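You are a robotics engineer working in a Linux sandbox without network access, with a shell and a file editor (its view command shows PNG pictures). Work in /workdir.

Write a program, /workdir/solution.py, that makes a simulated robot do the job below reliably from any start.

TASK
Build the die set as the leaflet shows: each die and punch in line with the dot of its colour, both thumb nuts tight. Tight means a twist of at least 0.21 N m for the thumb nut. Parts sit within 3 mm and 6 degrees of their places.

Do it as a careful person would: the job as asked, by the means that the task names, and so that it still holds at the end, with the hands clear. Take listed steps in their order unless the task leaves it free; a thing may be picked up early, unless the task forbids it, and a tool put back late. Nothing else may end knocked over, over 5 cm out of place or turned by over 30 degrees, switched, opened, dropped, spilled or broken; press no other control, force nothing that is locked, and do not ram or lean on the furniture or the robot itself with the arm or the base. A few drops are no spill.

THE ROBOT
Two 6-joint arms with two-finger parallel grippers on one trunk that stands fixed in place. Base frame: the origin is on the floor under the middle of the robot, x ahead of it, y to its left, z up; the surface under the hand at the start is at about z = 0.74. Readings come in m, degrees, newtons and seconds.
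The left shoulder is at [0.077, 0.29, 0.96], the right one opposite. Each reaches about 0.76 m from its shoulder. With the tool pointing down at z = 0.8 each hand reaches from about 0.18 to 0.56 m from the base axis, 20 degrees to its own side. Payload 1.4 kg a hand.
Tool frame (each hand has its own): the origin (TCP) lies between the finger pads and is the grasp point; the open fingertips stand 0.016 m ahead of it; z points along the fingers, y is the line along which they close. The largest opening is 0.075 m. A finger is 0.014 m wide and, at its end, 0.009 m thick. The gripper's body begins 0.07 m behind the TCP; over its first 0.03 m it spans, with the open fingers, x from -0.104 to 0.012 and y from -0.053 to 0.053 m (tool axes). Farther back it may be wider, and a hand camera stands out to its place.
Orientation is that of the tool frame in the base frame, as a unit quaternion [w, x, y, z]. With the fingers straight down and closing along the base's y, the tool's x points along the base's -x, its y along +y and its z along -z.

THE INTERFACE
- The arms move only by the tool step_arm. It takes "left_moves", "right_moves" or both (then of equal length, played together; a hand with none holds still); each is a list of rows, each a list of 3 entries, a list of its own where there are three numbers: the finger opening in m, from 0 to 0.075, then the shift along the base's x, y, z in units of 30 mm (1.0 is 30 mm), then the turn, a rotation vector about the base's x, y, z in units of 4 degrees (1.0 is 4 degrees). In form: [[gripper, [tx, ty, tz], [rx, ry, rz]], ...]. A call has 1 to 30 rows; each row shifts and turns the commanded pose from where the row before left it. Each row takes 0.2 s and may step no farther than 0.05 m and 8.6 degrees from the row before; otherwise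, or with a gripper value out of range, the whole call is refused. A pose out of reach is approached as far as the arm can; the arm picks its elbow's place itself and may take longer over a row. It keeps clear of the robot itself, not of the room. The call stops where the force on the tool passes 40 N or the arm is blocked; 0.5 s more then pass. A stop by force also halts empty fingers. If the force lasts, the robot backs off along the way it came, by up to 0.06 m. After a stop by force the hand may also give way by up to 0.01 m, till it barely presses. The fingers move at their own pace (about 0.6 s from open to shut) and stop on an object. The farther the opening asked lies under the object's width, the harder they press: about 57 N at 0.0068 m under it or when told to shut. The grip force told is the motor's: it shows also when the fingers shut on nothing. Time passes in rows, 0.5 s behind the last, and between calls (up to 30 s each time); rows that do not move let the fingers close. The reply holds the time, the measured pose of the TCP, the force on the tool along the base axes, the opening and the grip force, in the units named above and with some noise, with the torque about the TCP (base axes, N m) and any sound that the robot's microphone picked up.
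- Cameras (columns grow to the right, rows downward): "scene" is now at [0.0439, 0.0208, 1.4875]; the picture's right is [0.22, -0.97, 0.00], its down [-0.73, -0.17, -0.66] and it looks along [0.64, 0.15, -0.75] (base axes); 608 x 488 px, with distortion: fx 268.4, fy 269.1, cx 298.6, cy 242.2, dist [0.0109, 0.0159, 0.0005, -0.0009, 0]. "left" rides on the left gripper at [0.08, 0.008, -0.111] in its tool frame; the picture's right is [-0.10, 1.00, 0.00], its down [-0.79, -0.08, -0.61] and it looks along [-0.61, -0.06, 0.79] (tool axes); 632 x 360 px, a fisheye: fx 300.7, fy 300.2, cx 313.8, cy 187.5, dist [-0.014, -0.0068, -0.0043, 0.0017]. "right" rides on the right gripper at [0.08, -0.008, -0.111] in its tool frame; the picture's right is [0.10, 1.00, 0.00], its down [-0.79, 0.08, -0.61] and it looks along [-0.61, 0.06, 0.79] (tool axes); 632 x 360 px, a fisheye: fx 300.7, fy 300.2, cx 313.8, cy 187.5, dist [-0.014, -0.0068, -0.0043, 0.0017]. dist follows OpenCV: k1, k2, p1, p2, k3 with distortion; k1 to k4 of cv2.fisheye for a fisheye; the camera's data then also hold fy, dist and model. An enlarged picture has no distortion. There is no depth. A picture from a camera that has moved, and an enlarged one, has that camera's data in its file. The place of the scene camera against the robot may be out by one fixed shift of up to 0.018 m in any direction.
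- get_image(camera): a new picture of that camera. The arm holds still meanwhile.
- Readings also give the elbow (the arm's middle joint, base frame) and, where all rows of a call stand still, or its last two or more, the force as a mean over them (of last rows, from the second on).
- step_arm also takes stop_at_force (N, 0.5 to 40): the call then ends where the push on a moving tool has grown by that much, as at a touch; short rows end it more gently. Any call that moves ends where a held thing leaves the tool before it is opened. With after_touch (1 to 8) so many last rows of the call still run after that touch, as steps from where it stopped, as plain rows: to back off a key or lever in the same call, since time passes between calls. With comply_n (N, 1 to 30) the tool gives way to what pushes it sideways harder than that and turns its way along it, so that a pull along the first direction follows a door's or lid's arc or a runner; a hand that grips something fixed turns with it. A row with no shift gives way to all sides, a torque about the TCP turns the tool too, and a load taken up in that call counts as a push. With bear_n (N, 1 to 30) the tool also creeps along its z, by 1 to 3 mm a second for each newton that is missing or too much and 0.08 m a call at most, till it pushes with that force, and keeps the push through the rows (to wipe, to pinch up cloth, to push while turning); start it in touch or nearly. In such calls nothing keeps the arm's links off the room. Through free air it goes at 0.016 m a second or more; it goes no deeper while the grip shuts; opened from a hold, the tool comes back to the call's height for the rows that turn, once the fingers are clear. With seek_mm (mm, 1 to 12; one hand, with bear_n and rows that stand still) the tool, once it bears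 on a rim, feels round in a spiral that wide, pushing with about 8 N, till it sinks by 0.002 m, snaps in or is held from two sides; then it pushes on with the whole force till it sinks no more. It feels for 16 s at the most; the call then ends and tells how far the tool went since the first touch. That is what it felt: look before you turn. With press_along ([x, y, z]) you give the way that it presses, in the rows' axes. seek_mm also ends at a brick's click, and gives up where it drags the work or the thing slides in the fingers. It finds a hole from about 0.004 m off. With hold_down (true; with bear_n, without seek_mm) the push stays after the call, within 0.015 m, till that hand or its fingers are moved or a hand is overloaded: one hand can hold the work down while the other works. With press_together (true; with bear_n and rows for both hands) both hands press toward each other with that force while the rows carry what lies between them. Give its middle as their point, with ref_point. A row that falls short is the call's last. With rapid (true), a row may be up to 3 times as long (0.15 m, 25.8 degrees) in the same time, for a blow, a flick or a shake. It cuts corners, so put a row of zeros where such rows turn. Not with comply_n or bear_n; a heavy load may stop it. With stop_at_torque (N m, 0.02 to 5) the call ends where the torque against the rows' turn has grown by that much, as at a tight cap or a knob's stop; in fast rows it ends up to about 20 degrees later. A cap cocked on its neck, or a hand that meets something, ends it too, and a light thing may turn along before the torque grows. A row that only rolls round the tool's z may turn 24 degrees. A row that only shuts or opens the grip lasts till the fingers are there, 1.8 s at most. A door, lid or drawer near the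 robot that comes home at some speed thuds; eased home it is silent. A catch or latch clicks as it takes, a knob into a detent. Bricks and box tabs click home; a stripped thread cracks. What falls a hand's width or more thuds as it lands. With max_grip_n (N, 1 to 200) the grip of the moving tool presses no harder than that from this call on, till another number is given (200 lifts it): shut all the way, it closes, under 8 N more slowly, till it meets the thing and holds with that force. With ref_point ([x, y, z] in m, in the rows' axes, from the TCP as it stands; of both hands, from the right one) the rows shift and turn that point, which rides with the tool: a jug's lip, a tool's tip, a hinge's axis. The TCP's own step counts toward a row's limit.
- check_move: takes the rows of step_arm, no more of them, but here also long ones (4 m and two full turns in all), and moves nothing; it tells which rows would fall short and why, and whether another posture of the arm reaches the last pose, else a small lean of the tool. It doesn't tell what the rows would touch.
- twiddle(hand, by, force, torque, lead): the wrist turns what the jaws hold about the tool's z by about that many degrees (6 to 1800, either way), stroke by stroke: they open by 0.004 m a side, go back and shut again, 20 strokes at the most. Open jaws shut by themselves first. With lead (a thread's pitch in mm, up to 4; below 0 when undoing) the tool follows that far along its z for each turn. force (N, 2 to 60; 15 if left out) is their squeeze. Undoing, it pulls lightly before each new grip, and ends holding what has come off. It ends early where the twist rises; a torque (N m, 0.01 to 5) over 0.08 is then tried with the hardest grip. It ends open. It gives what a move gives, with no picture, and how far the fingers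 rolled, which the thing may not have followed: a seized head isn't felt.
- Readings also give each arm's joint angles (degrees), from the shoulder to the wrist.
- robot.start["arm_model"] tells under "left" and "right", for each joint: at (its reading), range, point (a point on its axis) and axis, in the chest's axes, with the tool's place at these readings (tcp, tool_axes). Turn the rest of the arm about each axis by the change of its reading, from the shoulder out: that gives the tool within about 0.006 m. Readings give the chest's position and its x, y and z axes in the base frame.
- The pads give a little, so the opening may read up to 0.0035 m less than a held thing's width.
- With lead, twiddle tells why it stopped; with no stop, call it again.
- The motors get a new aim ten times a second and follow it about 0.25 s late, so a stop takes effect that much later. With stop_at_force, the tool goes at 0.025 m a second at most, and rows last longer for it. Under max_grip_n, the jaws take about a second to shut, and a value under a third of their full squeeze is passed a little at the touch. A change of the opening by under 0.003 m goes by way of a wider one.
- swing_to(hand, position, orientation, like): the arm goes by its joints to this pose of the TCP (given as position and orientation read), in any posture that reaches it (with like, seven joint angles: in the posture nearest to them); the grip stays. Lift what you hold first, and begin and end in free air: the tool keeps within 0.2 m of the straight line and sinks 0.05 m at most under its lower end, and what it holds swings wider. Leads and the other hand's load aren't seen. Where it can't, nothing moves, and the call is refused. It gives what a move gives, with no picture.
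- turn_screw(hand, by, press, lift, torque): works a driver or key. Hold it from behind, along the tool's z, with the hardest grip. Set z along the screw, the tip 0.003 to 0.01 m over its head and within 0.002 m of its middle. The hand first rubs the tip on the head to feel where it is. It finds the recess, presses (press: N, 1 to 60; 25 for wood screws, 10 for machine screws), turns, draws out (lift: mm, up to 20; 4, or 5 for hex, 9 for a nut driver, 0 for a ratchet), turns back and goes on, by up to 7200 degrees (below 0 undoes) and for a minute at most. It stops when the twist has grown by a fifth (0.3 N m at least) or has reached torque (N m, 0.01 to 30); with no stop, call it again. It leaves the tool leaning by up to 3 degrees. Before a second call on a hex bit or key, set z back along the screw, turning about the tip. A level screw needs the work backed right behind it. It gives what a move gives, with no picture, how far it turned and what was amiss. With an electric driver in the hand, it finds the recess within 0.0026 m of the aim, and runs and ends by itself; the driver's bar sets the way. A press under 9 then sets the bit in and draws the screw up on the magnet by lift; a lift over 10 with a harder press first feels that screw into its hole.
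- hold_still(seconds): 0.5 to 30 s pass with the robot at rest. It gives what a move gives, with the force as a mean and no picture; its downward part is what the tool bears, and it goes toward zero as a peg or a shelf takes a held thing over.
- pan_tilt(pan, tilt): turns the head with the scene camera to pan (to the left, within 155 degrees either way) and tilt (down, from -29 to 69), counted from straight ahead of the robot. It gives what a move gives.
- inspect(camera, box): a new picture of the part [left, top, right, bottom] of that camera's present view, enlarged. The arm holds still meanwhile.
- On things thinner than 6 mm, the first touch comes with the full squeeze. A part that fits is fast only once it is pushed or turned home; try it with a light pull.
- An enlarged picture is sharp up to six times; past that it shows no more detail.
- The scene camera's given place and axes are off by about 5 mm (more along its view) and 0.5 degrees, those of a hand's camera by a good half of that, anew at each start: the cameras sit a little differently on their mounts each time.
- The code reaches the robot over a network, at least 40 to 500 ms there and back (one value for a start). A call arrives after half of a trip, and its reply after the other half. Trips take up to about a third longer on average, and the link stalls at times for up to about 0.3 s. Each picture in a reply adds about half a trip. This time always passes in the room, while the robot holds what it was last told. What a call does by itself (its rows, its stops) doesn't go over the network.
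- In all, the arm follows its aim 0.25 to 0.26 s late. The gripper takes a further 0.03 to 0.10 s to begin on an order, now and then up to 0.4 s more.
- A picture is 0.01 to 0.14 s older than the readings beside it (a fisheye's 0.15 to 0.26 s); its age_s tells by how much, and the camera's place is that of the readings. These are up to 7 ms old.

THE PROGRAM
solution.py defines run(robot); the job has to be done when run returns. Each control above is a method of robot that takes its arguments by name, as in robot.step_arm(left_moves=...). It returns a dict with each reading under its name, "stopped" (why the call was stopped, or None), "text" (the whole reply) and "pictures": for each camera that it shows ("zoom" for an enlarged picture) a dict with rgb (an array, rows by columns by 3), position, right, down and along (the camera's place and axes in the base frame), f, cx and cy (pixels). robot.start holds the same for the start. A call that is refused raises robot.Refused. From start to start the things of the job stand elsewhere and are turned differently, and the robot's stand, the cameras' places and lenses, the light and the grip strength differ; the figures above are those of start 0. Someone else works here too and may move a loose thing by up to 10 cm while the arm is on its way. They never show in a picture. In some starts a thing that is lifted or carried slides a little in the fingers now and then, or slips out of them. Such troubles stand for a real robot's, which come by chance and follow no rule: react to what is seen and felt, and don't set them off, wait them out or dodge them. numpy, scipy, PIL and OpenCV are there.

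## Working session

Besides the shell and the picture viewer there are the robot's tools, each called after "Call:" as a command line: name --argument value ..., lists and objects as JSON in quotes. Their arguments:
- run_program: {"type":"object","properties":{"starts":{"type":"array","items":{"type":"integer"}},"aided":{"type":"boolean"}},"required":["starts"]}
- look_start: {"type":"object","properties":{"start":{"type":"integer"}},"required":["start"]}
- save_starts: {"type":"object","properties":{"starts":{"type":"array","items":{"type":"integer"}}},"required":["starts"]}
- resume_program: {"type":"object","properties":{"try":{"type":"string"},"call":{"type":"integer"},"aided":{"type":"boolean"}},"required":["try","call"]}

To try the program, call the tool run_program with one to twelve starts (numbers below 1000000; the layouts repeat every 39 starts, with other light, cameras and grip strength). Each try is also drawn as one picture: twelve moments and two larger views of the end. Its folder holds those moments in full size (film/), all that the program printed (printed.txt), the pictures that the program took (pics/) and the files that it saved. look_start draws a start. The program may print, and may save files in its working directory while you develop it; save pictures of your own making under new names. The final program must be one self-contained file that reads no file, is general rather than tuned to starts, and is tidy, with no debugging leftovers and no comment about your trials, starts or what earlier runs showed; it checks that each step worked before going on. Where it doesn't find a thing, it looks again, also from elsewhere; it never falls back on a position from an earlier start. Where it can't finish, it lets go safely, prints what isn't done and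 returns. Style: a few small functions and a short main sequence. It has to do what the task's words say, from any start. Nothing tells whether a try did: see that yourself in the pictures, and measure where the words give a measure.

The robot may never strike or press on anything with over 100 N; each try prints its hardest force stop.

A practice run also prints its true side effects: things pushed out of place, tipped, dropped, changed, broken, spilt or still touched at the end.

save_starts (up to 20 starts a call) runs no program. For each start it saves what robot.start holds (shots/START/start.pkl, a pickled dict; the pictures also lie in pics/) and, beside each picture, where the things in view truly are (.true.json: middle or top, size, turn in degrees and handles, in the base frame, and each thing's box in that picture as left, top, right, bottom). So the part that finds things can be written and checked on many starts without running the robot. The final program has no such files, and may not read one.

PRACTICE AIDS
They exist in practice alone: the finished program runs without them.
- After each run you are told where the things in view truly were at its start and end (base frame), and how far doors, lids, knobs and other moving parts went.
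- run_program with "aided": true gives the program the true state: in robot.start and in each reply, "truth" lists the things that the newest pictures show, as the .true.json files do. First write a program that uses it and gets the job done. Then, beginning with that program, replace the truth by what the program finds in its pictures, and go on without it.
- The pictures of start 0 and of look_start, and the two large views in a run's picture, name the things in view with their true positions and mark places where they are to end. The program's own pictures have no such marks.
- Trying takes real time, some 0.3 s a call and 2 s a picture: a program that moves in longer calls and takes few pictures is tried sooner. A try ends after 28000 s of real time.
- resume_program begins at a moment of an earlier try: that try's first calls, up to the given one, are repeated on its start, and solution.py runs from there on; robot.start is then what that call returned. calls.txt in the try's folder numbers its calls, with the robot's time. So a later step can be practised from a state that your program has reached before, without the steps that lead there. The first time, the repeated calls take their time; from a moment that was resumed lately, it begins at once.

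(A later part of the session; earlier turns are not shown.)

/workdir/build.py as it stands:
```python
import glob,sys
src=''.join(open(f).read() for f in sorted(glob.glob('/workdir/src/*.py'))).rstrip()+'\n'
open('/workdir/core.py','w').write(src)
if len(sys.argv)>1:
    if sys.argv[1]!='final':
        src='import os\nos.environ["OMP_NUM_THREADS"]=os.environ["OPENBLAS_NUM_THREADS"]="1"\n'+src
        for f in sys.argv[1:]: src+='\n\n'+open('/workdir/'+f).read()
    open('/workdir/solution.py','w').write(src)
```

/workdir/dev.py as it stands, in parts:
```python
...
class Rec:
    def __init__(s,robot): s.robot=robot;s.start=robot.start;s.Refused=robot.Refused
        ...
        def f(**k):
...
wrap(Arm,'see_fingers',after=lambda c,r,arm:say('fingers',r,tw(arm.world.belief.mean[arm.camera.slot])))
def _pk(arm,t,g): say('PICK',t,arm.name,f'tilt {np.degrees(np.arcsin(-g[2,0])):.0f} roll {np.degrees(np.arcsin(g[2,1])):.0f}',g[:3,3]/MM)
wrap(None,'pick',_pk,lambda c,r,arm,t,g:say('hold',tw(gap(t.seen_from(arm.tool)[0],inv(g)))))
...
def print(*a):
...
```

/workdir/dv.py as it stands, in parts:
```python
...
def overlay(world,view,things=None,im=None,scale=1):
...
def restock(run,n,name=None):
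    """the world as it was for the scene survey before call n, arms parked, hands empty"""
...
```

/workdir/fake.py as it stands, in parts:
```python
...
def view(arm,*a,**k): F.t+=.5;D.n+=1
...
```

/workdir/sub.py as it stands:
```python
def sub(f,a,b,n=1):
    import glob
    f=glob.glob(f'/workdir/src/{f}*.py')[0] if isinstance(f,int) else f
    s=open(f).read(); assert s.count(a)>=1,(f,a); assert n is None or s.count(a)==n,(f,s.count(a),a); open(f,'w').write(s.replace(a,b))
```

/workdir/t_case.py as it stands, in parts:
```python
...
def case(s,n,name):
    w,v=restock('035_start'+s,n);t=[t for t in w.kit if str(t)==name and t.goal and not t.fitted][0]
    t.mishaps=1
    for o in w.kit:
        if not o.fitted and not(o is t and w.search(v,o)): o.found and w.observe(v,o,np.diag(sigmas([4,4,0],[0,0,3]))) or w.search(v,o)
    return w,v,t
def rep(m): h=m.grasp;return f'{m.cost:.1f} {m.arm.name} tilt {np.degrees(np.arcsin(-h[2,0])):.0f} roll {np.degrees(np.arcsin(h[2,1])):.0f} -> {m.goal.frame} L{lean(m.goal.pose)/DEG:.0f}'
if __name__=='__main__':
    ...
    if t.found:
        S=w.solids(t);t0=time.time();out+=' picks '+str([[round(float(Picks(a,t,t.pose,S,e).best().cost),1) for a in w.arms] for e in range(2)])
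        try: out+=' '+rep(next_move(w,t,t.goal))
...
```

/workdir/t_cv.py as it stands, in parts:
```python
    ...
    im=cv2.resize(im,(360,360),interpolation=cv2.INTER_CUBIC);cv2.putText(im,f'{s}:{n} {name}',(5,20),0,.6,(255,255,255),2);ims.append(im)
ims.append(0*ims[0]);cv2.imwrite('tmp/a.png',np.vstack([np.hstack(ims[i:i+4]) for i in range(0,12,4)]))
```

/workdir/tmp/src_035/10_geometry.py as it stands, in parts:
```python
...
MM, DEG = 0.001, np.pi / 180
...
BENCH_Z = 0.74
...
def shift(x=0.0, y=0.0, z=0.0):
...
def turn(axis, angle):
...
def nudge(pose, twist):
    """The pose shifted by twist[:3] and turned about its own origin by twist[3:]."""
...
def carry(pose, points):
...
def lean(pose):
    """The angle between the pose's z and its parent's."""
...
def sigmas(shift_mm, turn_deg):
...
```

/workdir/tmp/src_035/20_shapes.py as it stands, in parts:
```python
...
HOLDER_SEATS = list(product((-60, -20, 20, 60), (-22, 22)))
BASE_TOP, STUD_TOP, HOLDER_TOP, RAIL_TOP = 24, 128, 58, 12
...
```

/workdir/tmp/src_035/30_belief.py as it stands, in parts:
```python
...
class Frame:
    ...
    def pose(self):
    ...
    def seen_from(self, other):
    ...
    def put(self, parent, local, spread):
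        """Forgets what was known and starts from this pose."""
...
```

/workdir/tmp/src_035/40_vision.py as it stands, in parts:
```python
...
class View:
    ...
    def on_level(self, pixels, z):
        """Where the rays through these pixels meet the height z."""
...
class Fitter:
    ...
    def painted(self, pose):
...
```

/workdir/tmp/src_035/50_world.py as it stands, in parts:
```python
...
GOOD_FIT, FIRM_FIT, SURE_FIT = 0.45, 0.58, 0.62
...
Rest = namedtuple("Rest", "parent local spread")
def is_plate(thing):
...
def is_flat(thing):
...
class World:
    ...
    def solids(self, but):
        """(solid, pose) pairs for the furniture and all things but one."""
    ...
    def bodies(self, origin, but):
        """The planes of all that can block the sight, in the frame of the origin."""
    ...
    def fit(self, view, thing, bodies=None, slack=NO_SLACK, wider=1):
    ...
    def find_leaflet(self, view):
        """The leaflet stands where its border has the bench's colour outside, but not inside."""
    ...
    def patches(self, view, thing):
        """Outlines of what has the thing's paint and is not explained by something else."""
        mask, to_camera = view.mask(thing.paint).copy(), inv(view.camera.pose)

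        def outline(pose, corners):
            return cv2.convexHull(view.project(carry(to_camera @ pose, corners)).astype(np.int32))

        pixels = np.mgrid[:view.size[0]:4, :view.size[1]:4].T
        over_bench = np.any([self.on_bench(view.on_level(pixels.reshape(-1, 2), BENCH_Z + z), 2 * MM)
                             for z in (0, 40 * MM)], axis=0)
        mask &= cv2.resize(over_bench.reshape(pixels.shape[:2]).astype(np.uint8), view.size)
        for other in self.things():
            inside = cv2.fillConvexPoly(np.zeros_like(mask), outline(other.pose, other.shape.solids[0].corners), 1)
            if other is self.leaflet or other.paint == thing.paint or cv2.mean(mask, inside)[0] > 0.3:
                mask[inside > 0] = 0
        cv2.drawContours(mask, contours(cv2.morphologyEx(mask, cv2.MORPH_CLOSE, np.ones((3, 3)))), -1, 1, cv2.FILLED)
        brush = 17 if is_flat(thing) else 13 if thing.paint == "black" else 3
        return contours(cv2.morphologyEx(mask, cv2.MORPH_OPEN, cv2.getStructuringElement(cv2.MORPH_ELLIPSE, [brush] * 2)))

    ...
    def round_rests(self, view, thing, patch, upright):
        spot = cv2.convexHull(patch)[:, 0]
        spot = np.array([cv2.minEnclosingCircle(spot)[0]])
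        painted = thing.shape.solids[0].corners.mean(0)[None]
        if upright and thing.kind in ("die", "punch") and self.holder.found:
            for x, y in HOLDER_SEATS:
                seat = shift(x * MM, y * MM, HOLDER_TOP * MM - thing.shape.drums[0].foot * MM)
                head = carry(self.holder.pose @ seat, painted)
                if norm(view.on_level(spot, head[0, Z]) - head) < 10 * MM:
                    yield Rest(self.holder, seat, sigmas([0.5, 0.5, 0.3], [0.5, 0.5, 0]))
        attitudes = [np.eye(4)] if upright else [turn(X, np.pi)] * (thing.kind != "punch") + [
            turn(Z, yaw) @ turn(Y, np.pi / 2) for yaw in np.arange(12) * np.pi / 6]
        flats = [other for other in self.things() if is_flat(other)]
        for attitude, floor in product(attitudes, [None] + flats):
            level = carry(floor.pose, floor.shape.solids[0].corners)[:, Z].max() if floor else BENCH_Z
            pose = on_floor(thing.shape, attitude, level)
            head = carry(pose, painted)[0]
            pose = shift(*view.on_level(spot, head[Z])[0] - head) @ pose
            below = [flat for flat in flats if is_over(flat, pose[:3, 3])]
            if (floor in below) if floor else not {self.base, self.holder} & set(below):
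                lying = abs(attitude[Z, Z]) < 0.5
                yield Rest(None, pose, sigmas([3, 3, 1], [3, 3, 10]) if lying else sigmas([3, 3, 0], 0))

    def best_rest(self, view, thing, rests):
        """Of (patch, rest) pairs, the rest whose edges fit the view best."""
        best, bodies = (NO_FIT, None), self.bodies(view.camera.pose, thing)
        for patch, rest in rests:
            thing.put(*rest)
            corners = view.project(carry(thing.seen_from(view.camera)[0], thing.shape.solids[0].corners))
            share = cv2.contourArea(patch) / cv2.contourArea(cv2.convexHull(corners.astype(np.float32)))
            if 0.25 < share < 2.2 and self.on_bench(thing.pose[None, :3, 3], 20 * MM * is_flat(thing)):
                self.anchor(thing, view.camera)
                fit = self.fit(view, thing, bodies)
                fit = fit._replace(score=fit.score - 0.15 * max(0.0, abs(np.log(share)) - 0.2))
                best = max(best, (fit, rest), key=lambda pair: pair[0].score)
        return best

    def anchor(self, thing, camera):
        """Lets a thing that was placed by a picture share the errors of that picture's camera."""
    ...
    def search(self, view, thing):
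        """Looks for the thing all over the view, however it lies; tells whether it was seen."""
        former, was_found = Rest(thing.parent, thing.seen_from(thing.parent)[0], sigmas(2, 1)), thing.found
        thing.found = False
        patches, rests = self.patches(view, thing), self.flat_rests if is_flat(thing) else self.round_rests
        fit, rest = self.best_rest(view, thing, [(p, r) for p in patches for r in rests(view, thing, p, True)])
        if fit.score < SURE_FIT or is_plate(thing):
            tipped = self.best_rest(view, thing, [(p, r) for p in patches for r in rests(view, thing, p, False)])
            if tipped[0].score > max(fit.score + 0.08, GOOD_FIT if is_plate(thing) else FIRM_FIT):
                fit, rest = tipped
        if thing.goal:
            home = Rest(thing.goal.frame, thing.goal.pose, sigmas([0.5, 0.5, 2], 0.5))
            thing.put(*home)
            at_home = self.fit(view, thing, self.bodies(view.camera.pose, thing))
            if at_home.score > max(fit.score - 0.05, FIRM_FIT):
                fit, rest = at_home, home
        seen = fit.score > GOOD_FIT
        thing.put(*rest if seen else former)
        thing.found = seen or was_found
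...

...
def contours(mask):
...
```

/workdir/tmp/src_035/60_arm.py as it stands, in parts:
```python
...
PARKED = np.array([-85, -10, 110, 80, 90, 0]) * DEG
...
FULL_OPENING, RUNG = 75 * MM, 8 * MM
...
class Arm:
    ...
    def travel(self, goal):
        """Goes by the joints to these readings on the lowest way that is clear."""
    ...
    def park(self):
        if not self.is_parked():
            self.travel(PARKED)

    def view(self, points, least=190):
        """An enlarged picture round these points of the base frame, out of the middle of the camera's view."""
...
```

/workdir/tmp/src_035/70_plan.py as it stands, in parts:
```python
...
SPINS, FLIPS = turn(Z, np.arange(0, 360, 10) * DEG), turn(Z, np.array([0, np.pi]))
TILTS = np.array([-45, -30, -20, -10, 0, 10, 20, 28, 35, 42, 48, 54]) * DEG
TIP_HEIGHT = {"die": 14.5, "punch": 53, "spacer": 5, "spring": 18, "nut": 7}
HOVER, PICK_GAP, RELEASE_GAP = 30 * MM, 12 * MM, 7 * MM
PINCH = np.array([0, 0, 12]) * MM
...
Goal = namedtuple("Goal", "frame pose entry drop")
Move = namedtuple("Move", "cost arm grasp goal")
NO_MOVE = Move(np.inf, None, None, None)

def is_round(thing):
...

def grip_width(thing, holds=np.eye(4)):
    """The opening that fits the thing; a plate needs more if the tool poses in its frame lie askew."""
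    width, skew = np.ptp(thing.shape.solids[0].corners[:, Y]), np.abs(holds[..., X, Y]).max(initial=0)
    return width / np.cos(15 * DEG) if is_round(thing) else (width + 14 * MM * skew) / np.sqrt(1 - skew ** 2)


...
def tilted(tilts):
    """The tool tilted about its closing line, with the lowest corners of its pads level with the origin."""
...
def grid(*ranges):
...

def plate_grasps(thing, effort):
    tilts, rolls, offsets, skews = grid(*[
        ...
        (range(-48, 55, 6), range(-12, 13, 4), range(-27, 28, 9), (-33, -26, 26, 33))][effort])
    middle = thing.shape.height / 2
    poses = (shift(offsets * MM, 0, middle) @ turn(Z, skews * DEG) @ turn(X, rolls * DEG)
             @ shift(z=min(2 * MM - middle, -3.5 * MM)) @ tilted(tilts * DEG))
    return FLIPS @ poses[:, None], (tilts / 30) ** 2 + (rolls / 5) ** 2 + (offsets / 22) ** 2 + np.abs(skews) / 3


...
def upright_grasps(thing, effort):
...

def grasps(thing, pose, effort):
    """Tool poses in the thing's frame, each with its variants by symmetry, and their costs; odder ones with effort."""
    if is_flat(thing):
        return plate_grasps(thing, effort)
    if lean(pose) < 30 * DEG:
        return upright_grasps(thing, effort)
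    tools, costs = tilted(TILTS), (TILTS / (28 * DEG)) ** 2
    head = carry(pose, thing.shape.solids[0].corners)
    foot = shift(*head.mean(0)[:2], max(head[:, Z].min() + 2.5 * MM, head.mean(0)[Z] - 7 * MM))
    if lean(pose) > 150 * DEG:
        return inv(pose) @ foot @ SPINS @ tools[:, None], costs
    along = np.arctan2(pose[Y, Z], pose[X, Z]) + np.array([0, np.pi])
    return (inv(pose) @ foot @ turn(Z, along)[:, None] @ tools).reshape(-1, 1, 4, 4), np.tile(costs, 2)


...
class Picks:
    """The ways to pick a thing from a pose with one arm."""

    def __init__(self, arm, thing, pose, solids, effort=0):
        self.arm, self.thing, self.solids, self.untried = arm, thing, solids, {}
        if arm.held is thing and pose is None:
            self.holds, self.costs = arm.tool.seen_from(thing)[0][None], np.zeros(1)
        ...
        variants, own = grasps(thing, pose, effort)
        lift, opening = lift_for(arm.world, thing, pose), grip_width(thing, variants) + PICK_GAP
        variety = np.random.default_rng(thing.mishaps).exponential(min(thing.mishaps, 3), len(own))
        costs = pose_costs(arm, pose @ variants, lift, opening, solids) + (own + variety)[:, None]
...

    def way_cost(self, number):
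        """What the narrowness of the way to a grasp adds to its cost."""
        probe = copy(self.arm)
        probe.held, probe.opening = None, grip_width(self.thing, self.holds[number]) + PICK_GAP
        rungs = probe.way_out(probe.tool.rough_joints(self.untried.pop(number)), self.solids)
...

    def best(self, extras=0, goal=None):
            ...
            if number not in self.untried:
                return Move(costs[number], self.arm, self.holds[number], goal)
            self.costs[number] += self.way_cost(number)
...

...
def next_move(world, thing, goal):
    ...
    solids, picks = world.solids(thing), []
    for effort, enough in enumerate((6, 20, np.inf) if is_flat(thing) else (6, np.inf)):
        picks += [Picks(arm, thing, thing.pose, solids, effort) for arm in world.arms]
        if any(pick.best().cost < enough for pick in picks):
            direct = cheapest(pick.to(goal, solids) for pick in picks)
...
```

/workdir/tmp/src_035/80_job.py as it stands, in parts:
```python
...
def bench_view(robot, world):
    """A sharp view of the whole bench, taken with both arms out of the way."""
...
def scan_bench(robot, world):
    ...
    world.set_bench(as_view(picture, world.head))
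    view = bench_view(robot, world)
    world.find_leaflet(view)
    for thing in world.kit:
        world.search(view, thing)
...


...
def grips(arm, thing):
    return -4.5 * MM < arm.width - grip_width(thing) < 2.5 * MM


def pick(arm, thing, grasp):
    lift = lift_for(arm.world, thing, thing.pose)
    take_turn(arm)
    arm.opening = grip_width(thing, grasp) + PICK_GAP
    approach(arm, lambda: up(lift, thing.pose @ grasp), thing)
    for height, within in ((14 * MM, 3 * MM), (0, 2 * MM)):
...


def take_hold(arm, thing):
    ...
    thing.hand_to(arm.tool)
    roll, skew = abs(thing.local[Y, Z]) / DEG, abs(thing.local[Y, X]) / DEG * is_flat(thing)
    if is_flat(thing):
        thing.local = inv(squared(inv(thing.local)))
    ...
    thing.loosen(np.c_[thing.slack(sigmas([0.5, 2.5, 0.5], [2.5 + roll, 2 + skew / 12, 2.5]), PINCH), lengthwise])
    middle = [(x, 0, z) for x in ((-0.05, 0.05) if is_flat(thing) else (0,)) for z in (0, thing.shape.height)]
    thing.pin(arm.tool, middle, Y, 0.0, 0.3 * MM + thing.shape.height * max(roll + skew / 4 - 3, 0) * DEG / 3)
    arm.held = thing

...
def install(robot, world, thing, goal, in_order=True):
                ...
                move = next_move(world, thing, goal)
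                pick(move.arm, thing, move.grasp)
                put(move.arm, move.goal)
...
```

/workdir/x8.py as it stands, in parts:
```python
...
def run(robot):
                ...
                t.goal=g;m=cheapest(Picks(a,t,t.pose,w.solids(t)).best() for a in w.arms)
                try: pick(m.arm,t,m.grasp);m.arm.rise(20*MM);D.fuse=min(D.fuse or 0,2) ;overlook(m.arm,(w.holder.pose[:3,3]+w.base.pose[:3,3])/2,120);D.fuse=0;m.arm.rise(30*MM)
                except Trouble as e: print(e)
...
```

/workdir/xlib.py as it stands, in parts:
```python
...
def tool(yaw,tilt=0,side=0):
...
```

```bash
cd /workdir && python - <<'E'
from sub import sub
# --- planning
sub(70,'''HOVER, PICK_GAP, RELEASE_GAP = 30 * MM, 12 * MM, 7 * MM''','''HOVER, PICK_GAP, TIGHT_GAP, RELEASE_GAP = 30 * MM, 12 * MM, 6 * MM, 7 * MM''')
sub(70,'''Move = namedtuple("Move", "cost arm grasp goal")
NO_MOVE = Move(np.inf, None, None, None)''','''Move = namedtuple("Move", "cost arm grasp opening goal")
NO_MOVE = Move(np.inf, None, None, None, None)''')
sub(70,'''def grip_width(thing, holds=np.eye(4)):
    """The opening that fits the thing; a plate needs more if the tool poses in its frame lie askew."""
''','''def is_endwise(holds):
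    return np.abs(holds[..., Z, Y]).max(initial=0) > 0.7


def grip_width(thing, holds=np.eye(4)):
    """The opening that fits the thing, for tool poses in its frame; a plate needs more if they lie askew."""
    if is_endwise(holds):
        return thing.shape.height
''')
sub(70,'''def plate_grasps(thing, effort):''','''def plate_grasps(thing, pose, effort):''')
sub(70,'''    middle = thing.shape.height / 2
    poses = (shift(offsets * MM, 0, middle) @ turn(Z, skews * DEG) @ turn(X, rolls * DEG)
             @ shift(z=min(2 * MM - middle, -3.5 * MM)) @ tilted(tilts * DEG))''','''    middle, on_bench = thing.shape.height / 2, pose[Z, 3] < BENCH_Z + 6 * MM
    poses = (shift(offsets * MM, 0, middle) @ turn(Z, skews * DEG) @ turn(X, rolls * DEG)
             @ shift(z=min(2 * MM - middle, 0 if on_bench else -3.5 * MM)) @ tilted(tilts * DEG))''')
sub(70,'''def grasps(thing, pose, effort):
    """Tool poses in the thing's frame, each with its variants by symmetry, and their costs; odder ones with effort."""
    if is_flat(thing):
        return plate_grasps(thing, effort)
    if lean(pose) < 30 * DEG:
        return upright_grasps(thing, effort)
    tools, costs = tilted(TILTS), (TILTS / (28 * DEG)) ** 2
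    head = carry(pose, thing.shape.solids[0].corners)
    foot = shift(*head.mean(0)[:2], max(head[:, Z].min() + 2.5 * MM, head.mean(0)[Z] - 7 * MM))
    if lean(pose) > 150 * DEG:
        return inv(pose) @ foot @ SPINS @ tools[:, None], costs
    along = np.arctan2(pose[Y, Z], pose[X, Z]) + np.array([0, np.pi])
    return (inv(pose) @ foot @ turn(Z, along)[:, None] @ tools).reshape(-1, 1, 4, 4), np.tile(costs, 2)
''','''def fallen_grasps(thing, pose, effort):
    """Grasps across the head of a thing that lies or stands on its head; with most effort, on a lying one's ends."""
    lying, head = lean(pose) < 150 * DEG, carry(pose, thing.shape.solids[0].corners)
    endwise = lying and effort > 1 and thing.kind != "punch"
    tilts, rolls, offsets, spins = grid(TILTS / DEG, *[(0, -8, 8), (0, -3.5, 3.5)] if effort else [[0], [0]],
                                        np.array([0, 180] if lying else [0]) + 90 * endwise)
    middle = carry(pose, thing.shape.corners).mean(0) if endwise else head.mean(0)
    tips = max(head[:, Z].min() + 2.5 * MM, head.mean(0)[Z] - 7 * MM) + 0.4 * MM * np.abs(rolls)
    tools = (turn(Z, np.arctan2(pose[Y, Z], pose[X, Z]) + spins * DEG) @ shift(offsets * MM) @ turn(X, rolls * DEG)
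             @ tilted(tilts * DEG))
    variants = inv(pose) @ shift(*middle[:2], tips)[:, None] @ SPINS[:1 if lying else None] @ tools[:, None]
    return variants, (tilts / 28) ** 2 + (rolls / 5) ** 2 + np.abs(offsets) / 2


def grasps(thing, pose, effort):
    """Tool poses in the thing's frame, each with its variants by symmetry, and their costs; odder ones with effort."""
    if is_flat(thing):
        return plate_grasps(thing, pose, effort)
    return upright_grasps(thing, effort) if lean(pose) < 30 * DEG else fallen_grasps(thing, pose, effort)
''')
sub(70,'''    def __init__(self, arm, thing, pose, solids, effort=0):
        self.arm, self.thing, self.solids, self.untried = arm, thing, solids, {}
''','''    def __init__(self, arm, thing, pose, solids, effort=0, spare=PICK_GAP):
        self.arm, self.thing, self.solids, self.spare, self.untried = arm, thing, solids, spare, {}
''')
sub(70,'''grip_width(thing, variants) + PICK_GAP
        variety''','''grip_width(thing, variants) + spare
        variety''')
sub(70,'''    def way_cost(self, number):''','''    def opening(self, number):
        return grip_width(self.thing, self.holds[number]) + self.spare

    def way_cost(self, number):''')
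sub(70,'''None, grip_width(self.thing, self.holds[number]) + PICK_GAP''','''None, self.opening(number)''')
sub(70,'''Move(costs[number], self.arm, self.holds[number], goal)''','''Move(costs[number], self.arm, self.holds[number], self.opening(number), goal)''')
sub(70,'''    for effort, enough in enumerate((6, 20, np.inf) if is_flat(thing) else (6, np.inf)):
        picks += [Picks(arm, thing, thing.pose, solids, effort) for arm in world.arms]
''','''    for spare, effort in [(PICK_GAP, 0), *product((PICK_GAP, TIGHT_GAP), (1, 2))]:
        picks += [Picks(arm, thing, thing.pose, solids, effort, spare) for arm in world.arms]
        enough = (6, 20 if is_flat(thing) and spare == PICK_GAP else np.inf, np.inf)[effort]
''')
# --- job
sub(80,'''    return -4.5 * MM < arm.width - grip_width(thing) < 2.5 * MM


def pick(arm, thing, grasp):''','''    hold = arm.tool.seen_from(thing)[0] if is_round(thing) else np.eye(4)
    return -4.5 * MM < arm.width - grip_width(thing, hold) < 2.5 * MM


def pick(arm, thing, grasp, opening):''')
sub(80,'''    arm.opening = grip_width(thing, grasp) + PICK_GAP
''','''    arm.opening = opening
''')
sub(80,'''pick(move.arm, thing, move.grasp)''','''pick(move.arm, thing, move.grasp, move.opening)''')
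sub(80,'''    roll, skew = abs(thing.local[Y, Z]) / DEG, abs(thing.local[Y, X]) / DEG * is_flat(thing)
''','''    endwise = is_endwise(inv(thing.local))
    roll, skew = abs(thing.local[Y, Z]) / DEG * (not endwise), abs(thing.local[Y, X]) / DEG * is_flat(thing)
''')
sub(80,'''    middle = [(x, 0, z) for x in ((-0.05, 0.05) if is_flat(thing) else (0,)) for z in (0, thing.shape.height)]
''','''    middle = list(product((-0.05, 0.05) if is_flat(thing) else [0], [0],
                          thing.shape.height * np.array([0.5] if endwise else [0, 1])))
''')
sub(80,'''    view = bench_view(robot, world)
    seen = [''','''    view = bench_view(robot, world)
    world.find_leaflet(view)
    seen = [''')
sub(60,'''            self.travel(PARKED)
''','''            self.travel(PARKED)
        self.opening = self.opening if self.held else FULL_OPENING
''')
# --- world
sub(50,'''        cv2.drawContours(mask, contours(cv2.morphologyEx(mask, cv2.MORPH_CLOSE, np.ones((3, 3)))), -1, 1, cv2.FILLED)
''','''        for operation in [cv2.MORPH_OPEN] * (thing.paint == "black") + [cv2.MORPH_CLOSE]:
            mask = cv2.morphologyEx(mask, operation, np.ones((3, 3)))
        cv2.drawContours(mask, contours(mask), -1, 1, cv2.FILLED)
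''')
sub(50,'''        if upright and thing.kind in ("die", "punch") and self.holder.found:
            for x, y in HOLDER_SEATS:
                seat = shift(x * MM, y * MM, HOLDER_TOP * MM - thing.shape.drums[0].foot * MM)
                head = carry(self.holder.pose @ seat, painted)
                if norm(view.on_level(spot, head[0, Z]) - head) < 10 * MM:
                    yield Rest(self.holder, seat, sigmas([0.5, 0.5, 0.3], [0.5, 0.5, 0]))
''','''        for x, y in HOLDER_SEATS if thing.kind in self.seat_rows and self.holder.found else ():
            depth = thing.shape.drums[0].foot * (1 if upright else 0.25)
            seat = shift(x * MM, y * MM, (HOLDER_TOP - depth) * MM)
            head = carry(self.holder.pose @ seat, painted)
            aside = (view.on_level(spot, head[0, Z]) - head)[0] @ self.holder.pose[:3, :3]
            if upright and norm(aside) < 10 * MM:
                yield Rest(self.holder, seat, sigmas([0.5, 0.5, 0.3], [0.5, 0.5, 0]))
            elif not upright and norm(aside) < painted[0, Z] / 2:
                stuck = nudge(seat, np.r_[-0.2 * aside, np.cross([0, 0, 1.2], aside) / painted[0, Z]])
                yield Rest(None, self.holder.pose @ stuck, sigmas([2, 2, 5], [6, 6, 0]))
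''')
sub(50,'''fit.score - 0.15 * max(0.0, abs(np.log(share)) - 0.2))''','''fit.score - 0.15 * np.maximum(abs(np.log(share)) - [0.2, 0.7], 0).sum())''')
sub(50,'''            if tipped[0].score > max(fit.score + 0.08, GOOD_FIT if is_plate(thing) else FIRM_FIT):''','''            likely = is_plate(thing) or thing.mishaps and thing.paint != "black"
            if tipped[0].score > max(fit.score + 0.08, GOOD_FIT if likely else FIRM_FIT):''')
E
sed -i 's/def _pk(arm,t,g): /def _pk(arm,t,g,o): /; s/lambda c,r,arm,t,g:say(.hold./lambda c,r,arm,t,g,o:say('"'hold'"'/' dev.py; sed -i 's/pick(m.arm,t,m.grasp)/pick(m.arm,t,m.grasp,m.opening)/' x8.py; grep -n "pick" fake.py fk_hook.py | head; python build.py; sed -i 's/for e in range(2)\])/for e in range(3)])/; s/    t.mishaps=1/    t.mishaps=1;w.find_leaflet(v)/' t_case.py
sed -i "s/return f'{m.cost:.1f} {m.arm.name}/return f'{m.cost:.1f} open {m.opening*1000:.0f} {m.arm.name}/" t_case.py
(timeout 550 python t_case.py 0 2 > tmp/c0.txt 2>&1 & timeout 550 python t_case.py 1 2 > tmp/c1.txt 2>&1; wait); cat tmp/c0.txt tmp/c1.txt
```

```text
fake.py:5:s=int(sys.argv[1]);w0=dv.true_world(s);st=dv.pickle.load(open(f'/workdir/runs/008_start{s}/log.pkl','rb'))[0][2]
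fake.py:51:builtins.print(s,f'calls {D.n} sim {F.t:.0f}s cpu {dv.time.time()-t0:.0f}s picks',open('dev.log').read().count('PICK'))
2:194 red punch found True score 0.62 err [  5.  -3. -11.] L98 picks [[inf, inf], [inf, inf], [inf, inf]] NO PLAN 0s
6:233 black nut found False score -0.00 err [ 352. -313.  778.] L0
8:391 black nut found False score 0.06 err [-72.  11.  81.] L2
9:408 purple spring found True score 0.57 err [-6.  0. -2.] L93 picks [[inf, inf], [inf, inf], [9.6, 10.5]] 28.2 open 44 left tilt -2 roll 87 -> None L90 9s
10:219 blue punch found True score 0.58 err [-3.  3.  2.] L86 picks [[inf, inf], [10.2, 8.9], [10.2, 8.9]] 66.9 open 27 right tilt 59 roll 1 -> None L90 11s
15:457 purple spring found True score 0.64 err [-7. -0. -1.] L91 picks [[inf, inf], [7.9, 6.3], [4.2, 4.0]] 25.5 open 33 right tilt -71 roll 0 -> None L90 6s
6:51 red die found True score 0.68 err [ 1.  2. -1.] L90 picks [[inf, inf], [inf, inf], [4.8, 9.6]] 62.9 open 36 left tilt 0 roll 90 -> None L90 20s
8:158 red punch found True score 0.75 err [ 3. -3.  1.] L15 picks [[4.3, 0.6], [3.7, 0.7], [3.7, 0.7]] 3.0 open 27 right tilt 0 roll 0 -> silver holder L0 18s
9:50 black stripper plate found True score 0.68 err [-6.  3. -6.] L0 picks [[4.2, inf], [4.0, inf], [12.2, inf]] 7.9 open 54 left tilt 0 roll 0 -> silver base L0 4s
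10:54 blue die found True score 0.66 err [-4.  4.  2.] L81 picks [[3.9, 2.4], [3.3, 2.4], [7.9, 7.7]] 61.8 open 31 right tilt -89 roll 0 -> None L90 10s
15:50 black stripper plate found True score 0.73 err [-9. -1. -0.] L0 picks [[6.6, inf], [6.0, inf], [13.7, inf]] 10.8 open 54 left tilt 0 roll 0 -> silver base L0 6s
```

```bash
cd /workdir && python - <<'E'
from sub import sub
sub(50,'''        attitudes = [np.eye(4)] if upright else [turn(X, np.pi)] * (thing.kind != "punch") + [
            turn(Z, yaw) @ turn(Y, np.pi / 2) for yaw in np.arange(12) * np.pi / 6]
''','''        attitudes = [np.eye(4)] if upright else [np.eye(4), turn(X, np.pi)] * (thing.kind != "punch") + [
            turn(Z, yaw) @ turn(Y, np.pi / 2) for yaw in np.arange(12) * np.pi / 6]
''')
sub(50,'''                lying = abs(attitude[Z, Z]) < 0.5
                yield Rest(None, pose, sigmas([3, 3, 1], [3, 3, 10]) if lying else sigmas([3, 3, 0], 0))
''','''                turns = [3, 3, 10] if abs(attitude[Z, Z]) < 0.5 else [10, 10, 0]
                yield Rest(None, pose, sigmas([3, 3, 0], 0) if upright else sigmas([3, 3, 1], turns))
''')
E
python build.py; python t_case.py 4 20;  python t_case.py 2 20; python t_case.py 7 20; cat t_survey.py
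```

```text
8:391 black nut found False score 0.06 err [-72.  11.  81.] L2
6:233 black nut found False score -0.00 err [ 352. -313.  778.] L0
10:54 blue die found True score 0.66 err [-4.  4.  2.] L81 picks [[3.9, 2.4], [3.3, 2.4], [7.9, 7.7]] 61.8 open 31 right tilt -89 roll 0 -> None L90 9s
from dv import *
for run in sys.argv[1:] or sorted(glob.glob('runs/008_*'))+sorted(glob.glob('runs/033_*')):
    t0=time.time();w,v=survey_log(run)[:2] if '008' in run else resurvey(run[5:]);T=shot_truth(int(run.split('start')[1]));out=[]
    for t in w.kit: w.search(v,t)
    w.find_rack(v);e=w.rack.pose[:2,3]-w.kit[3].pose[:2,3];out=[f'{w.fit(v,w.rack).score:.2f} {norm(e)*1000:.0f}']
    for t in w.kit:
        f=t.found;c=carry(t.pose,np.array([[0,0,t.shape.height/2]]))[0]
        M=[np.array(a['centre'])-c for a in T if a['name']==str(t) or t.kind=='base' and 'base' in a['name']]
        e=min(M,key=norm) if M else None
        if not f or (M and (norm(e)>.03 or abs(e[2])>.004)) or lean(t.pose)>.1: out.append(f"{t.paint[:3]}{t.kind[:3]} {f}"+(f'({norm(e)*1000:.0f},{e[2]*1000:.0f})' if M else '')+('' if lean(t.pose)<.05 else f' L{lean(t.pose)/DEG:.0f}'))
    print(run[5:],w.rack.found,''.join(c[0] for c in w.read_dots(v)),f'{time.time()-t0:.1f}s',' '.join(out))
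```

```bash
cd /workdir && cat > t_tmp.py <<'E'
from t_case import *
w,v=restock('035_start8',391);t=[t for t in w.kit if t.kind=='nut' and t.goal][0];t.found=False
P=[p for p in w.patches(v,t) if norm(v.on_level(p.mean(0)[None],.75)[0][:2]-[.52,-.105])<.03];p=P[0];print(cv2.contourArea(p))
ims=[];B=w.bodies(v.camera.pose,t)
u=p.mean(0).astype(int)
for r in list(w.round_rests(v,t,p,True))+list(w.round_rests(v,t,p,False))[:2]:
    t.put(*r);w.anchor(t,v.camera);f=w.fit(v,t,B);print(f.score,lean(v.camera.pose@f.pose)/DEG,(v.camera.pose@f.pose)[:3,3])
    t.put(None,v.camera.pose@f.pose,np.zeros(6));im=overlay(w,v,[t],scale=4);ims.append(im[4*u[1]-200:4*u[1]+200,4*u[0]-200:4*u[0]+200])
cv2.imwrite('tmp/a.png',np.hstack(ims))
E
python t_tmp.py
```

```text
813.0
0.2892091525575188 0.0002915421363005918 [ 1. -0.  1.]
0.37459110844887655 32.477087675080504 [ 1. -0.  1.]
0.1474121229629237 162.5307524916193 [ 1. -0.  1.]
```

View /workdir/tmp/a.png

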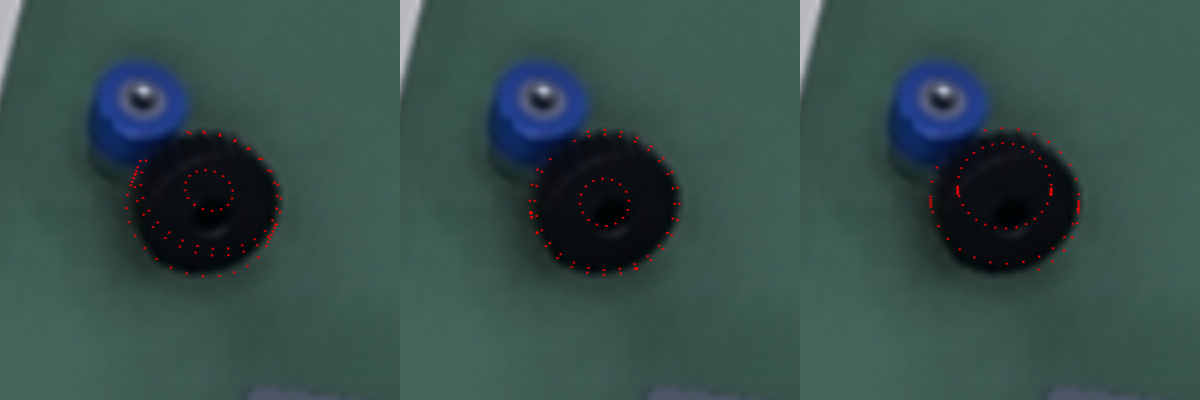

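```bash
cd /workdir && python - <<'E'
from sub import sub
sub(50,'''        attitudes = [np.eye(4)] if upright else [np.eye(4), turn(X, np.pi)] * (thing.kind != "punch") + [
            turn(Z, yaw) @ turn(Y, np.pi / 2) for yaw in np.arange(12) * np.pi / 6]
''','''        leans = [0] if upright else {"punch": [88], "nut": [45, 90, 180]}.get(thing.kind, [90, 180])
        attitudes = [turn(Z, yaw * DEG) @ turn(Y, angle * DEG)
                     for angle in leans for yaw in range(0, 360 if angle % 180 else 1, 30)]
''')
sub(50,'''                turns = [3, 3, 10] if abs(attitude[Z, Z]) < 0.5 else [10, 10, 0]
                yield Rest(None, pose, sigmas([3, 3, 0], 0) if upright else sigmas([3, 3, 1], turns))
''','''                yield Rest(None, pose, sigmas([3, 3, 0], 0) if upright else sigmas([3, 3, 1], [5, 5, 10]))
''')
E
python build.py; (timeout 550 python t_case.py 0 2 > tmp/c0.txt 2>&1 & timeout 550 python t_case.py 1 2 > tmp/c1.txt 2>&1; wait); cat tmp/c0.txt tmp/c1.txt;  timeout 400 python t_survey.py | cut -c1-120
```

```text
2:194 red punch found True score 0.69 err [  6.  -4. -13.] L99 picks [[inf, inf], [inf, inf], [inf, inf]] NO PLAN 1s
6:233 black nut found False score -0.00 err [ 352. -313.  778.] L0
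8:391 black nut found False score 0.06 err [-72.  11.  81.] L2
9:408 purple spring found True score 0.64 err [-3.  1. -3.] L99 picks [[inf, inf], [inf, inf], [10.5, 10.4]] 29.6 open 44 right tilt -5 roll 81 -> None L90 10s
10:219 blue punch found True score 0.50 err [-3.  4.  3.] L82 picks [[inf, inf], [10.4, 8.1], [10.4, 8.1]] 66.5 open 27 right tilt 63 roll 1 -> None L90 11s
15:457 purple spring found True score 0.65 err [-7. -0. -1.] L91 picks [[inf, inf], [8.0, 6.3], [4.2, 4.0]] 25.5 open 33 right tilt -71 roll 0 -> None L90 6s
6:51 red die found True score 0.64 err [ 1.  2. -1.] L89 picks [[inf, inf], [inf, inf], [4.7, 9.5]] 63.0 open 36 left tilt -0 roll 89 -> None L90 20s
8:158 red punch found True score 0.75 err [ 3. -3.  1.] L15 picks [[4.3, 0.6], [3.7, 0.7], [3.7, 0.7]] 3.0 open 27 right tilt 0 roll 0 -> silver holder L0 19s
9:50 black stripper plate found True score 0.68 err [-6.  3. -6.] L0 picks [[4.2, inf], [4.0, inf], [12.2, inf]] 7.9 open 54 left tilt 0 roll 0 -> silver base L0 5s
10:54 blue die found True score 0.60 err [ 4. -8. -3.] L104 picks [[3.7, 2.5], [4.6, 2.6], [12.1, 12.0]] 62.1 open 31 left tilt -84 roll -0 -> None L90 9s
15:50 black stripper plate found True score 0.73 err [-9. -1. -0.] L0 picks [[6.6, inf], [6.0, inf], [13.7, inf]] 10.8 open 54 left tilt 0 roll 0 -> silver base L0 5s
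008_start0 True gryb 12.8s 0.97 0
008_start10 True gryb 13.0s 0.94 0
008_start11 True gryb 12.5s 0.94 0 oratop True(8,1) L6
008_start12 True gryb 11.2s 0.96 0 oratop True(13,-1) L8
008_start13 True gryb 12.4s 0.98 0
008_start16 True gryb 12.1s 0.96 0
008_start18 True gryb 12.4s 0.88 0
008_start2 True gryb 25.1s 0.97 0
008_start3 True gryb 15.0s 0.92 0 oratop True(12,5) L17
008_start5 True gryb 13.4s 0.87 0
008_start7 True gryb 16.0s 0.93 0 oratop True(7,-4) L23
008_start9 True gryb 16.1s 0.95 0
033_start0 True gryb 13.8s 0.97 0
033_start1 True gryb 15.7s 0.97 0
033_start14 True gryb 14.1s 0.96 0
033_start19 True gryb 15.8s 0.94 0
033_start3 True gryb 16.3s 0.92 0 oratop True(12,5) L17
033_start4 True gryb 14.6s 0.95 0
033_start5 True gryb 13.1s 0.90 0
033_start7 True gryb 12.9s 0.94 0 oratop True(7,-4) L23
```

```bash
cd /workdir && python - <<'E'
from sub import sub
sub(50,'''sigmas([3, 3, 1], [5, 5, 10]))''','''sigmas([3, 3, 1], [3, 3, 10]))''')
E
python build.py; cat > t_tmp.py <<'E'
from t_case import *
np.set_printoptions(precision=3)
w,v=restock('035_start8',391);t=[t for t in w.kit if t.kind=='nut' and t.goal][0];t.found=False
P=[p for p in w.patches(v,t) if norm(v.on_level(p.mean(0)[None],.75)[0][:2]-[.52,-.105])<.03];p=P[0];print(cv2.contourArea(p))
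ims=[];B=w.bodies(v.camera.pose,t)
u=p.mean(0).astype(int);R=[]
for r in list(w.round_rests(v,t,p,False)):
    t.put(*r);w.anchor(t,v.camera);f=w.fit(v,t,B);R.append(f)
for f in sorted(R,key=lambda f:-f.score)[:3]:
    print(f.score,lean(v.camera.pose@f.pose)/DEG,(v.camera.pose@f.pose)[:3,3])
    t.put(None,v.camera.pose@f.pose,np.zeros(6));im=overlay(w,v,[t],scale=4);ims.append(im[4*u[1]-200:4*u[1]+200,4*u[0]-200:4*u[0]+200])
cv2.imwrite('tmp/a.png',np.hstack(ims))
E
python t_tmp.py; grep "search black nut" runs/035_start8/dev.log | cut -c1-100 | sed -n 3,40p | grep True
```

```text
813.0
0.5053239987074423 42.05577667842132 [ 0.517 -0.119  0.746]
0.46305162829253904 43.217942193709305 [ 0.525 -0.11   0.746]
0.4089644665163755 41.19833096987201 [ 0.516 -0.119  0.746]
 391 1031.6 search black nut True [404.9 291.1 755.1] L90 None
```

View /workdir/tmp/a.png

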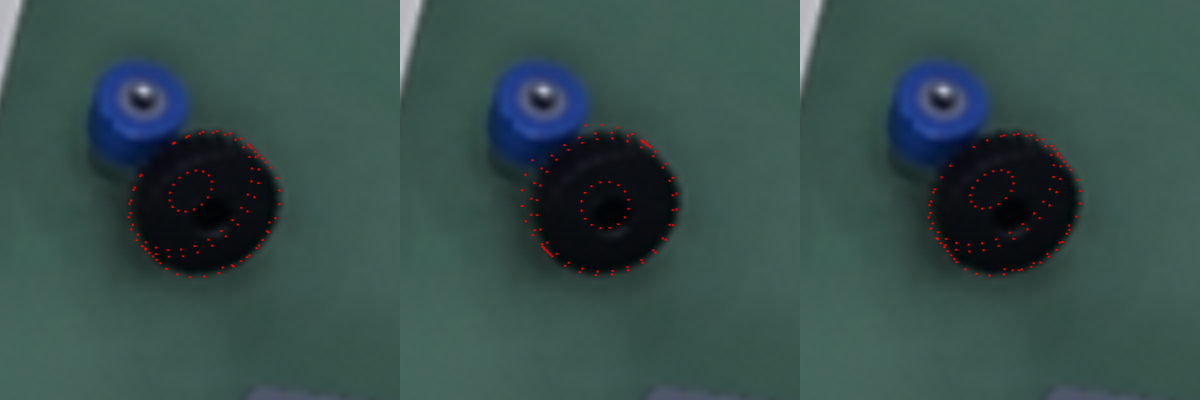

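```bash
cd /workdir; cat fk.sh; timeout 570 bash fk.sh 3 12 9 16 2>&1 | tail -20
```

```text
cd /workdir; python build.py; for s in ${@:-$(ls -d runs/008_start* | sed 's/.*start//' | sort -n)}; do echo $s; done | xargs -P2 -I{} sh -c 'python fake.py {} 2>&1 | tail -12 | uniq | cut -c1-150; grep -h leeway tmp/fake{}/dev.log | awk "{printf \"%s:%s/%s \",\$1,\$4,\$6} END{print \"\"}"'
3 calls 510 sim 756s cpu 93s picks 18

12 calls 608 sim 977s cpu 166s picks 22

9 calls 540 sim 868s cpu 89s picks 18

16 calls 585 sim 908s cpu 114s picks 21
```

```bash
cd /workdir && cat x7.py && python build.py dev.py x7.py && rm -f resume.txt.bak; df -h /workdir | tail -1; du -sh runs
```

```text
@guarded
def run(robot):
    job(robot)
/dev/vda        252G  8.5G   73G  11% /
7.0G	runs
```

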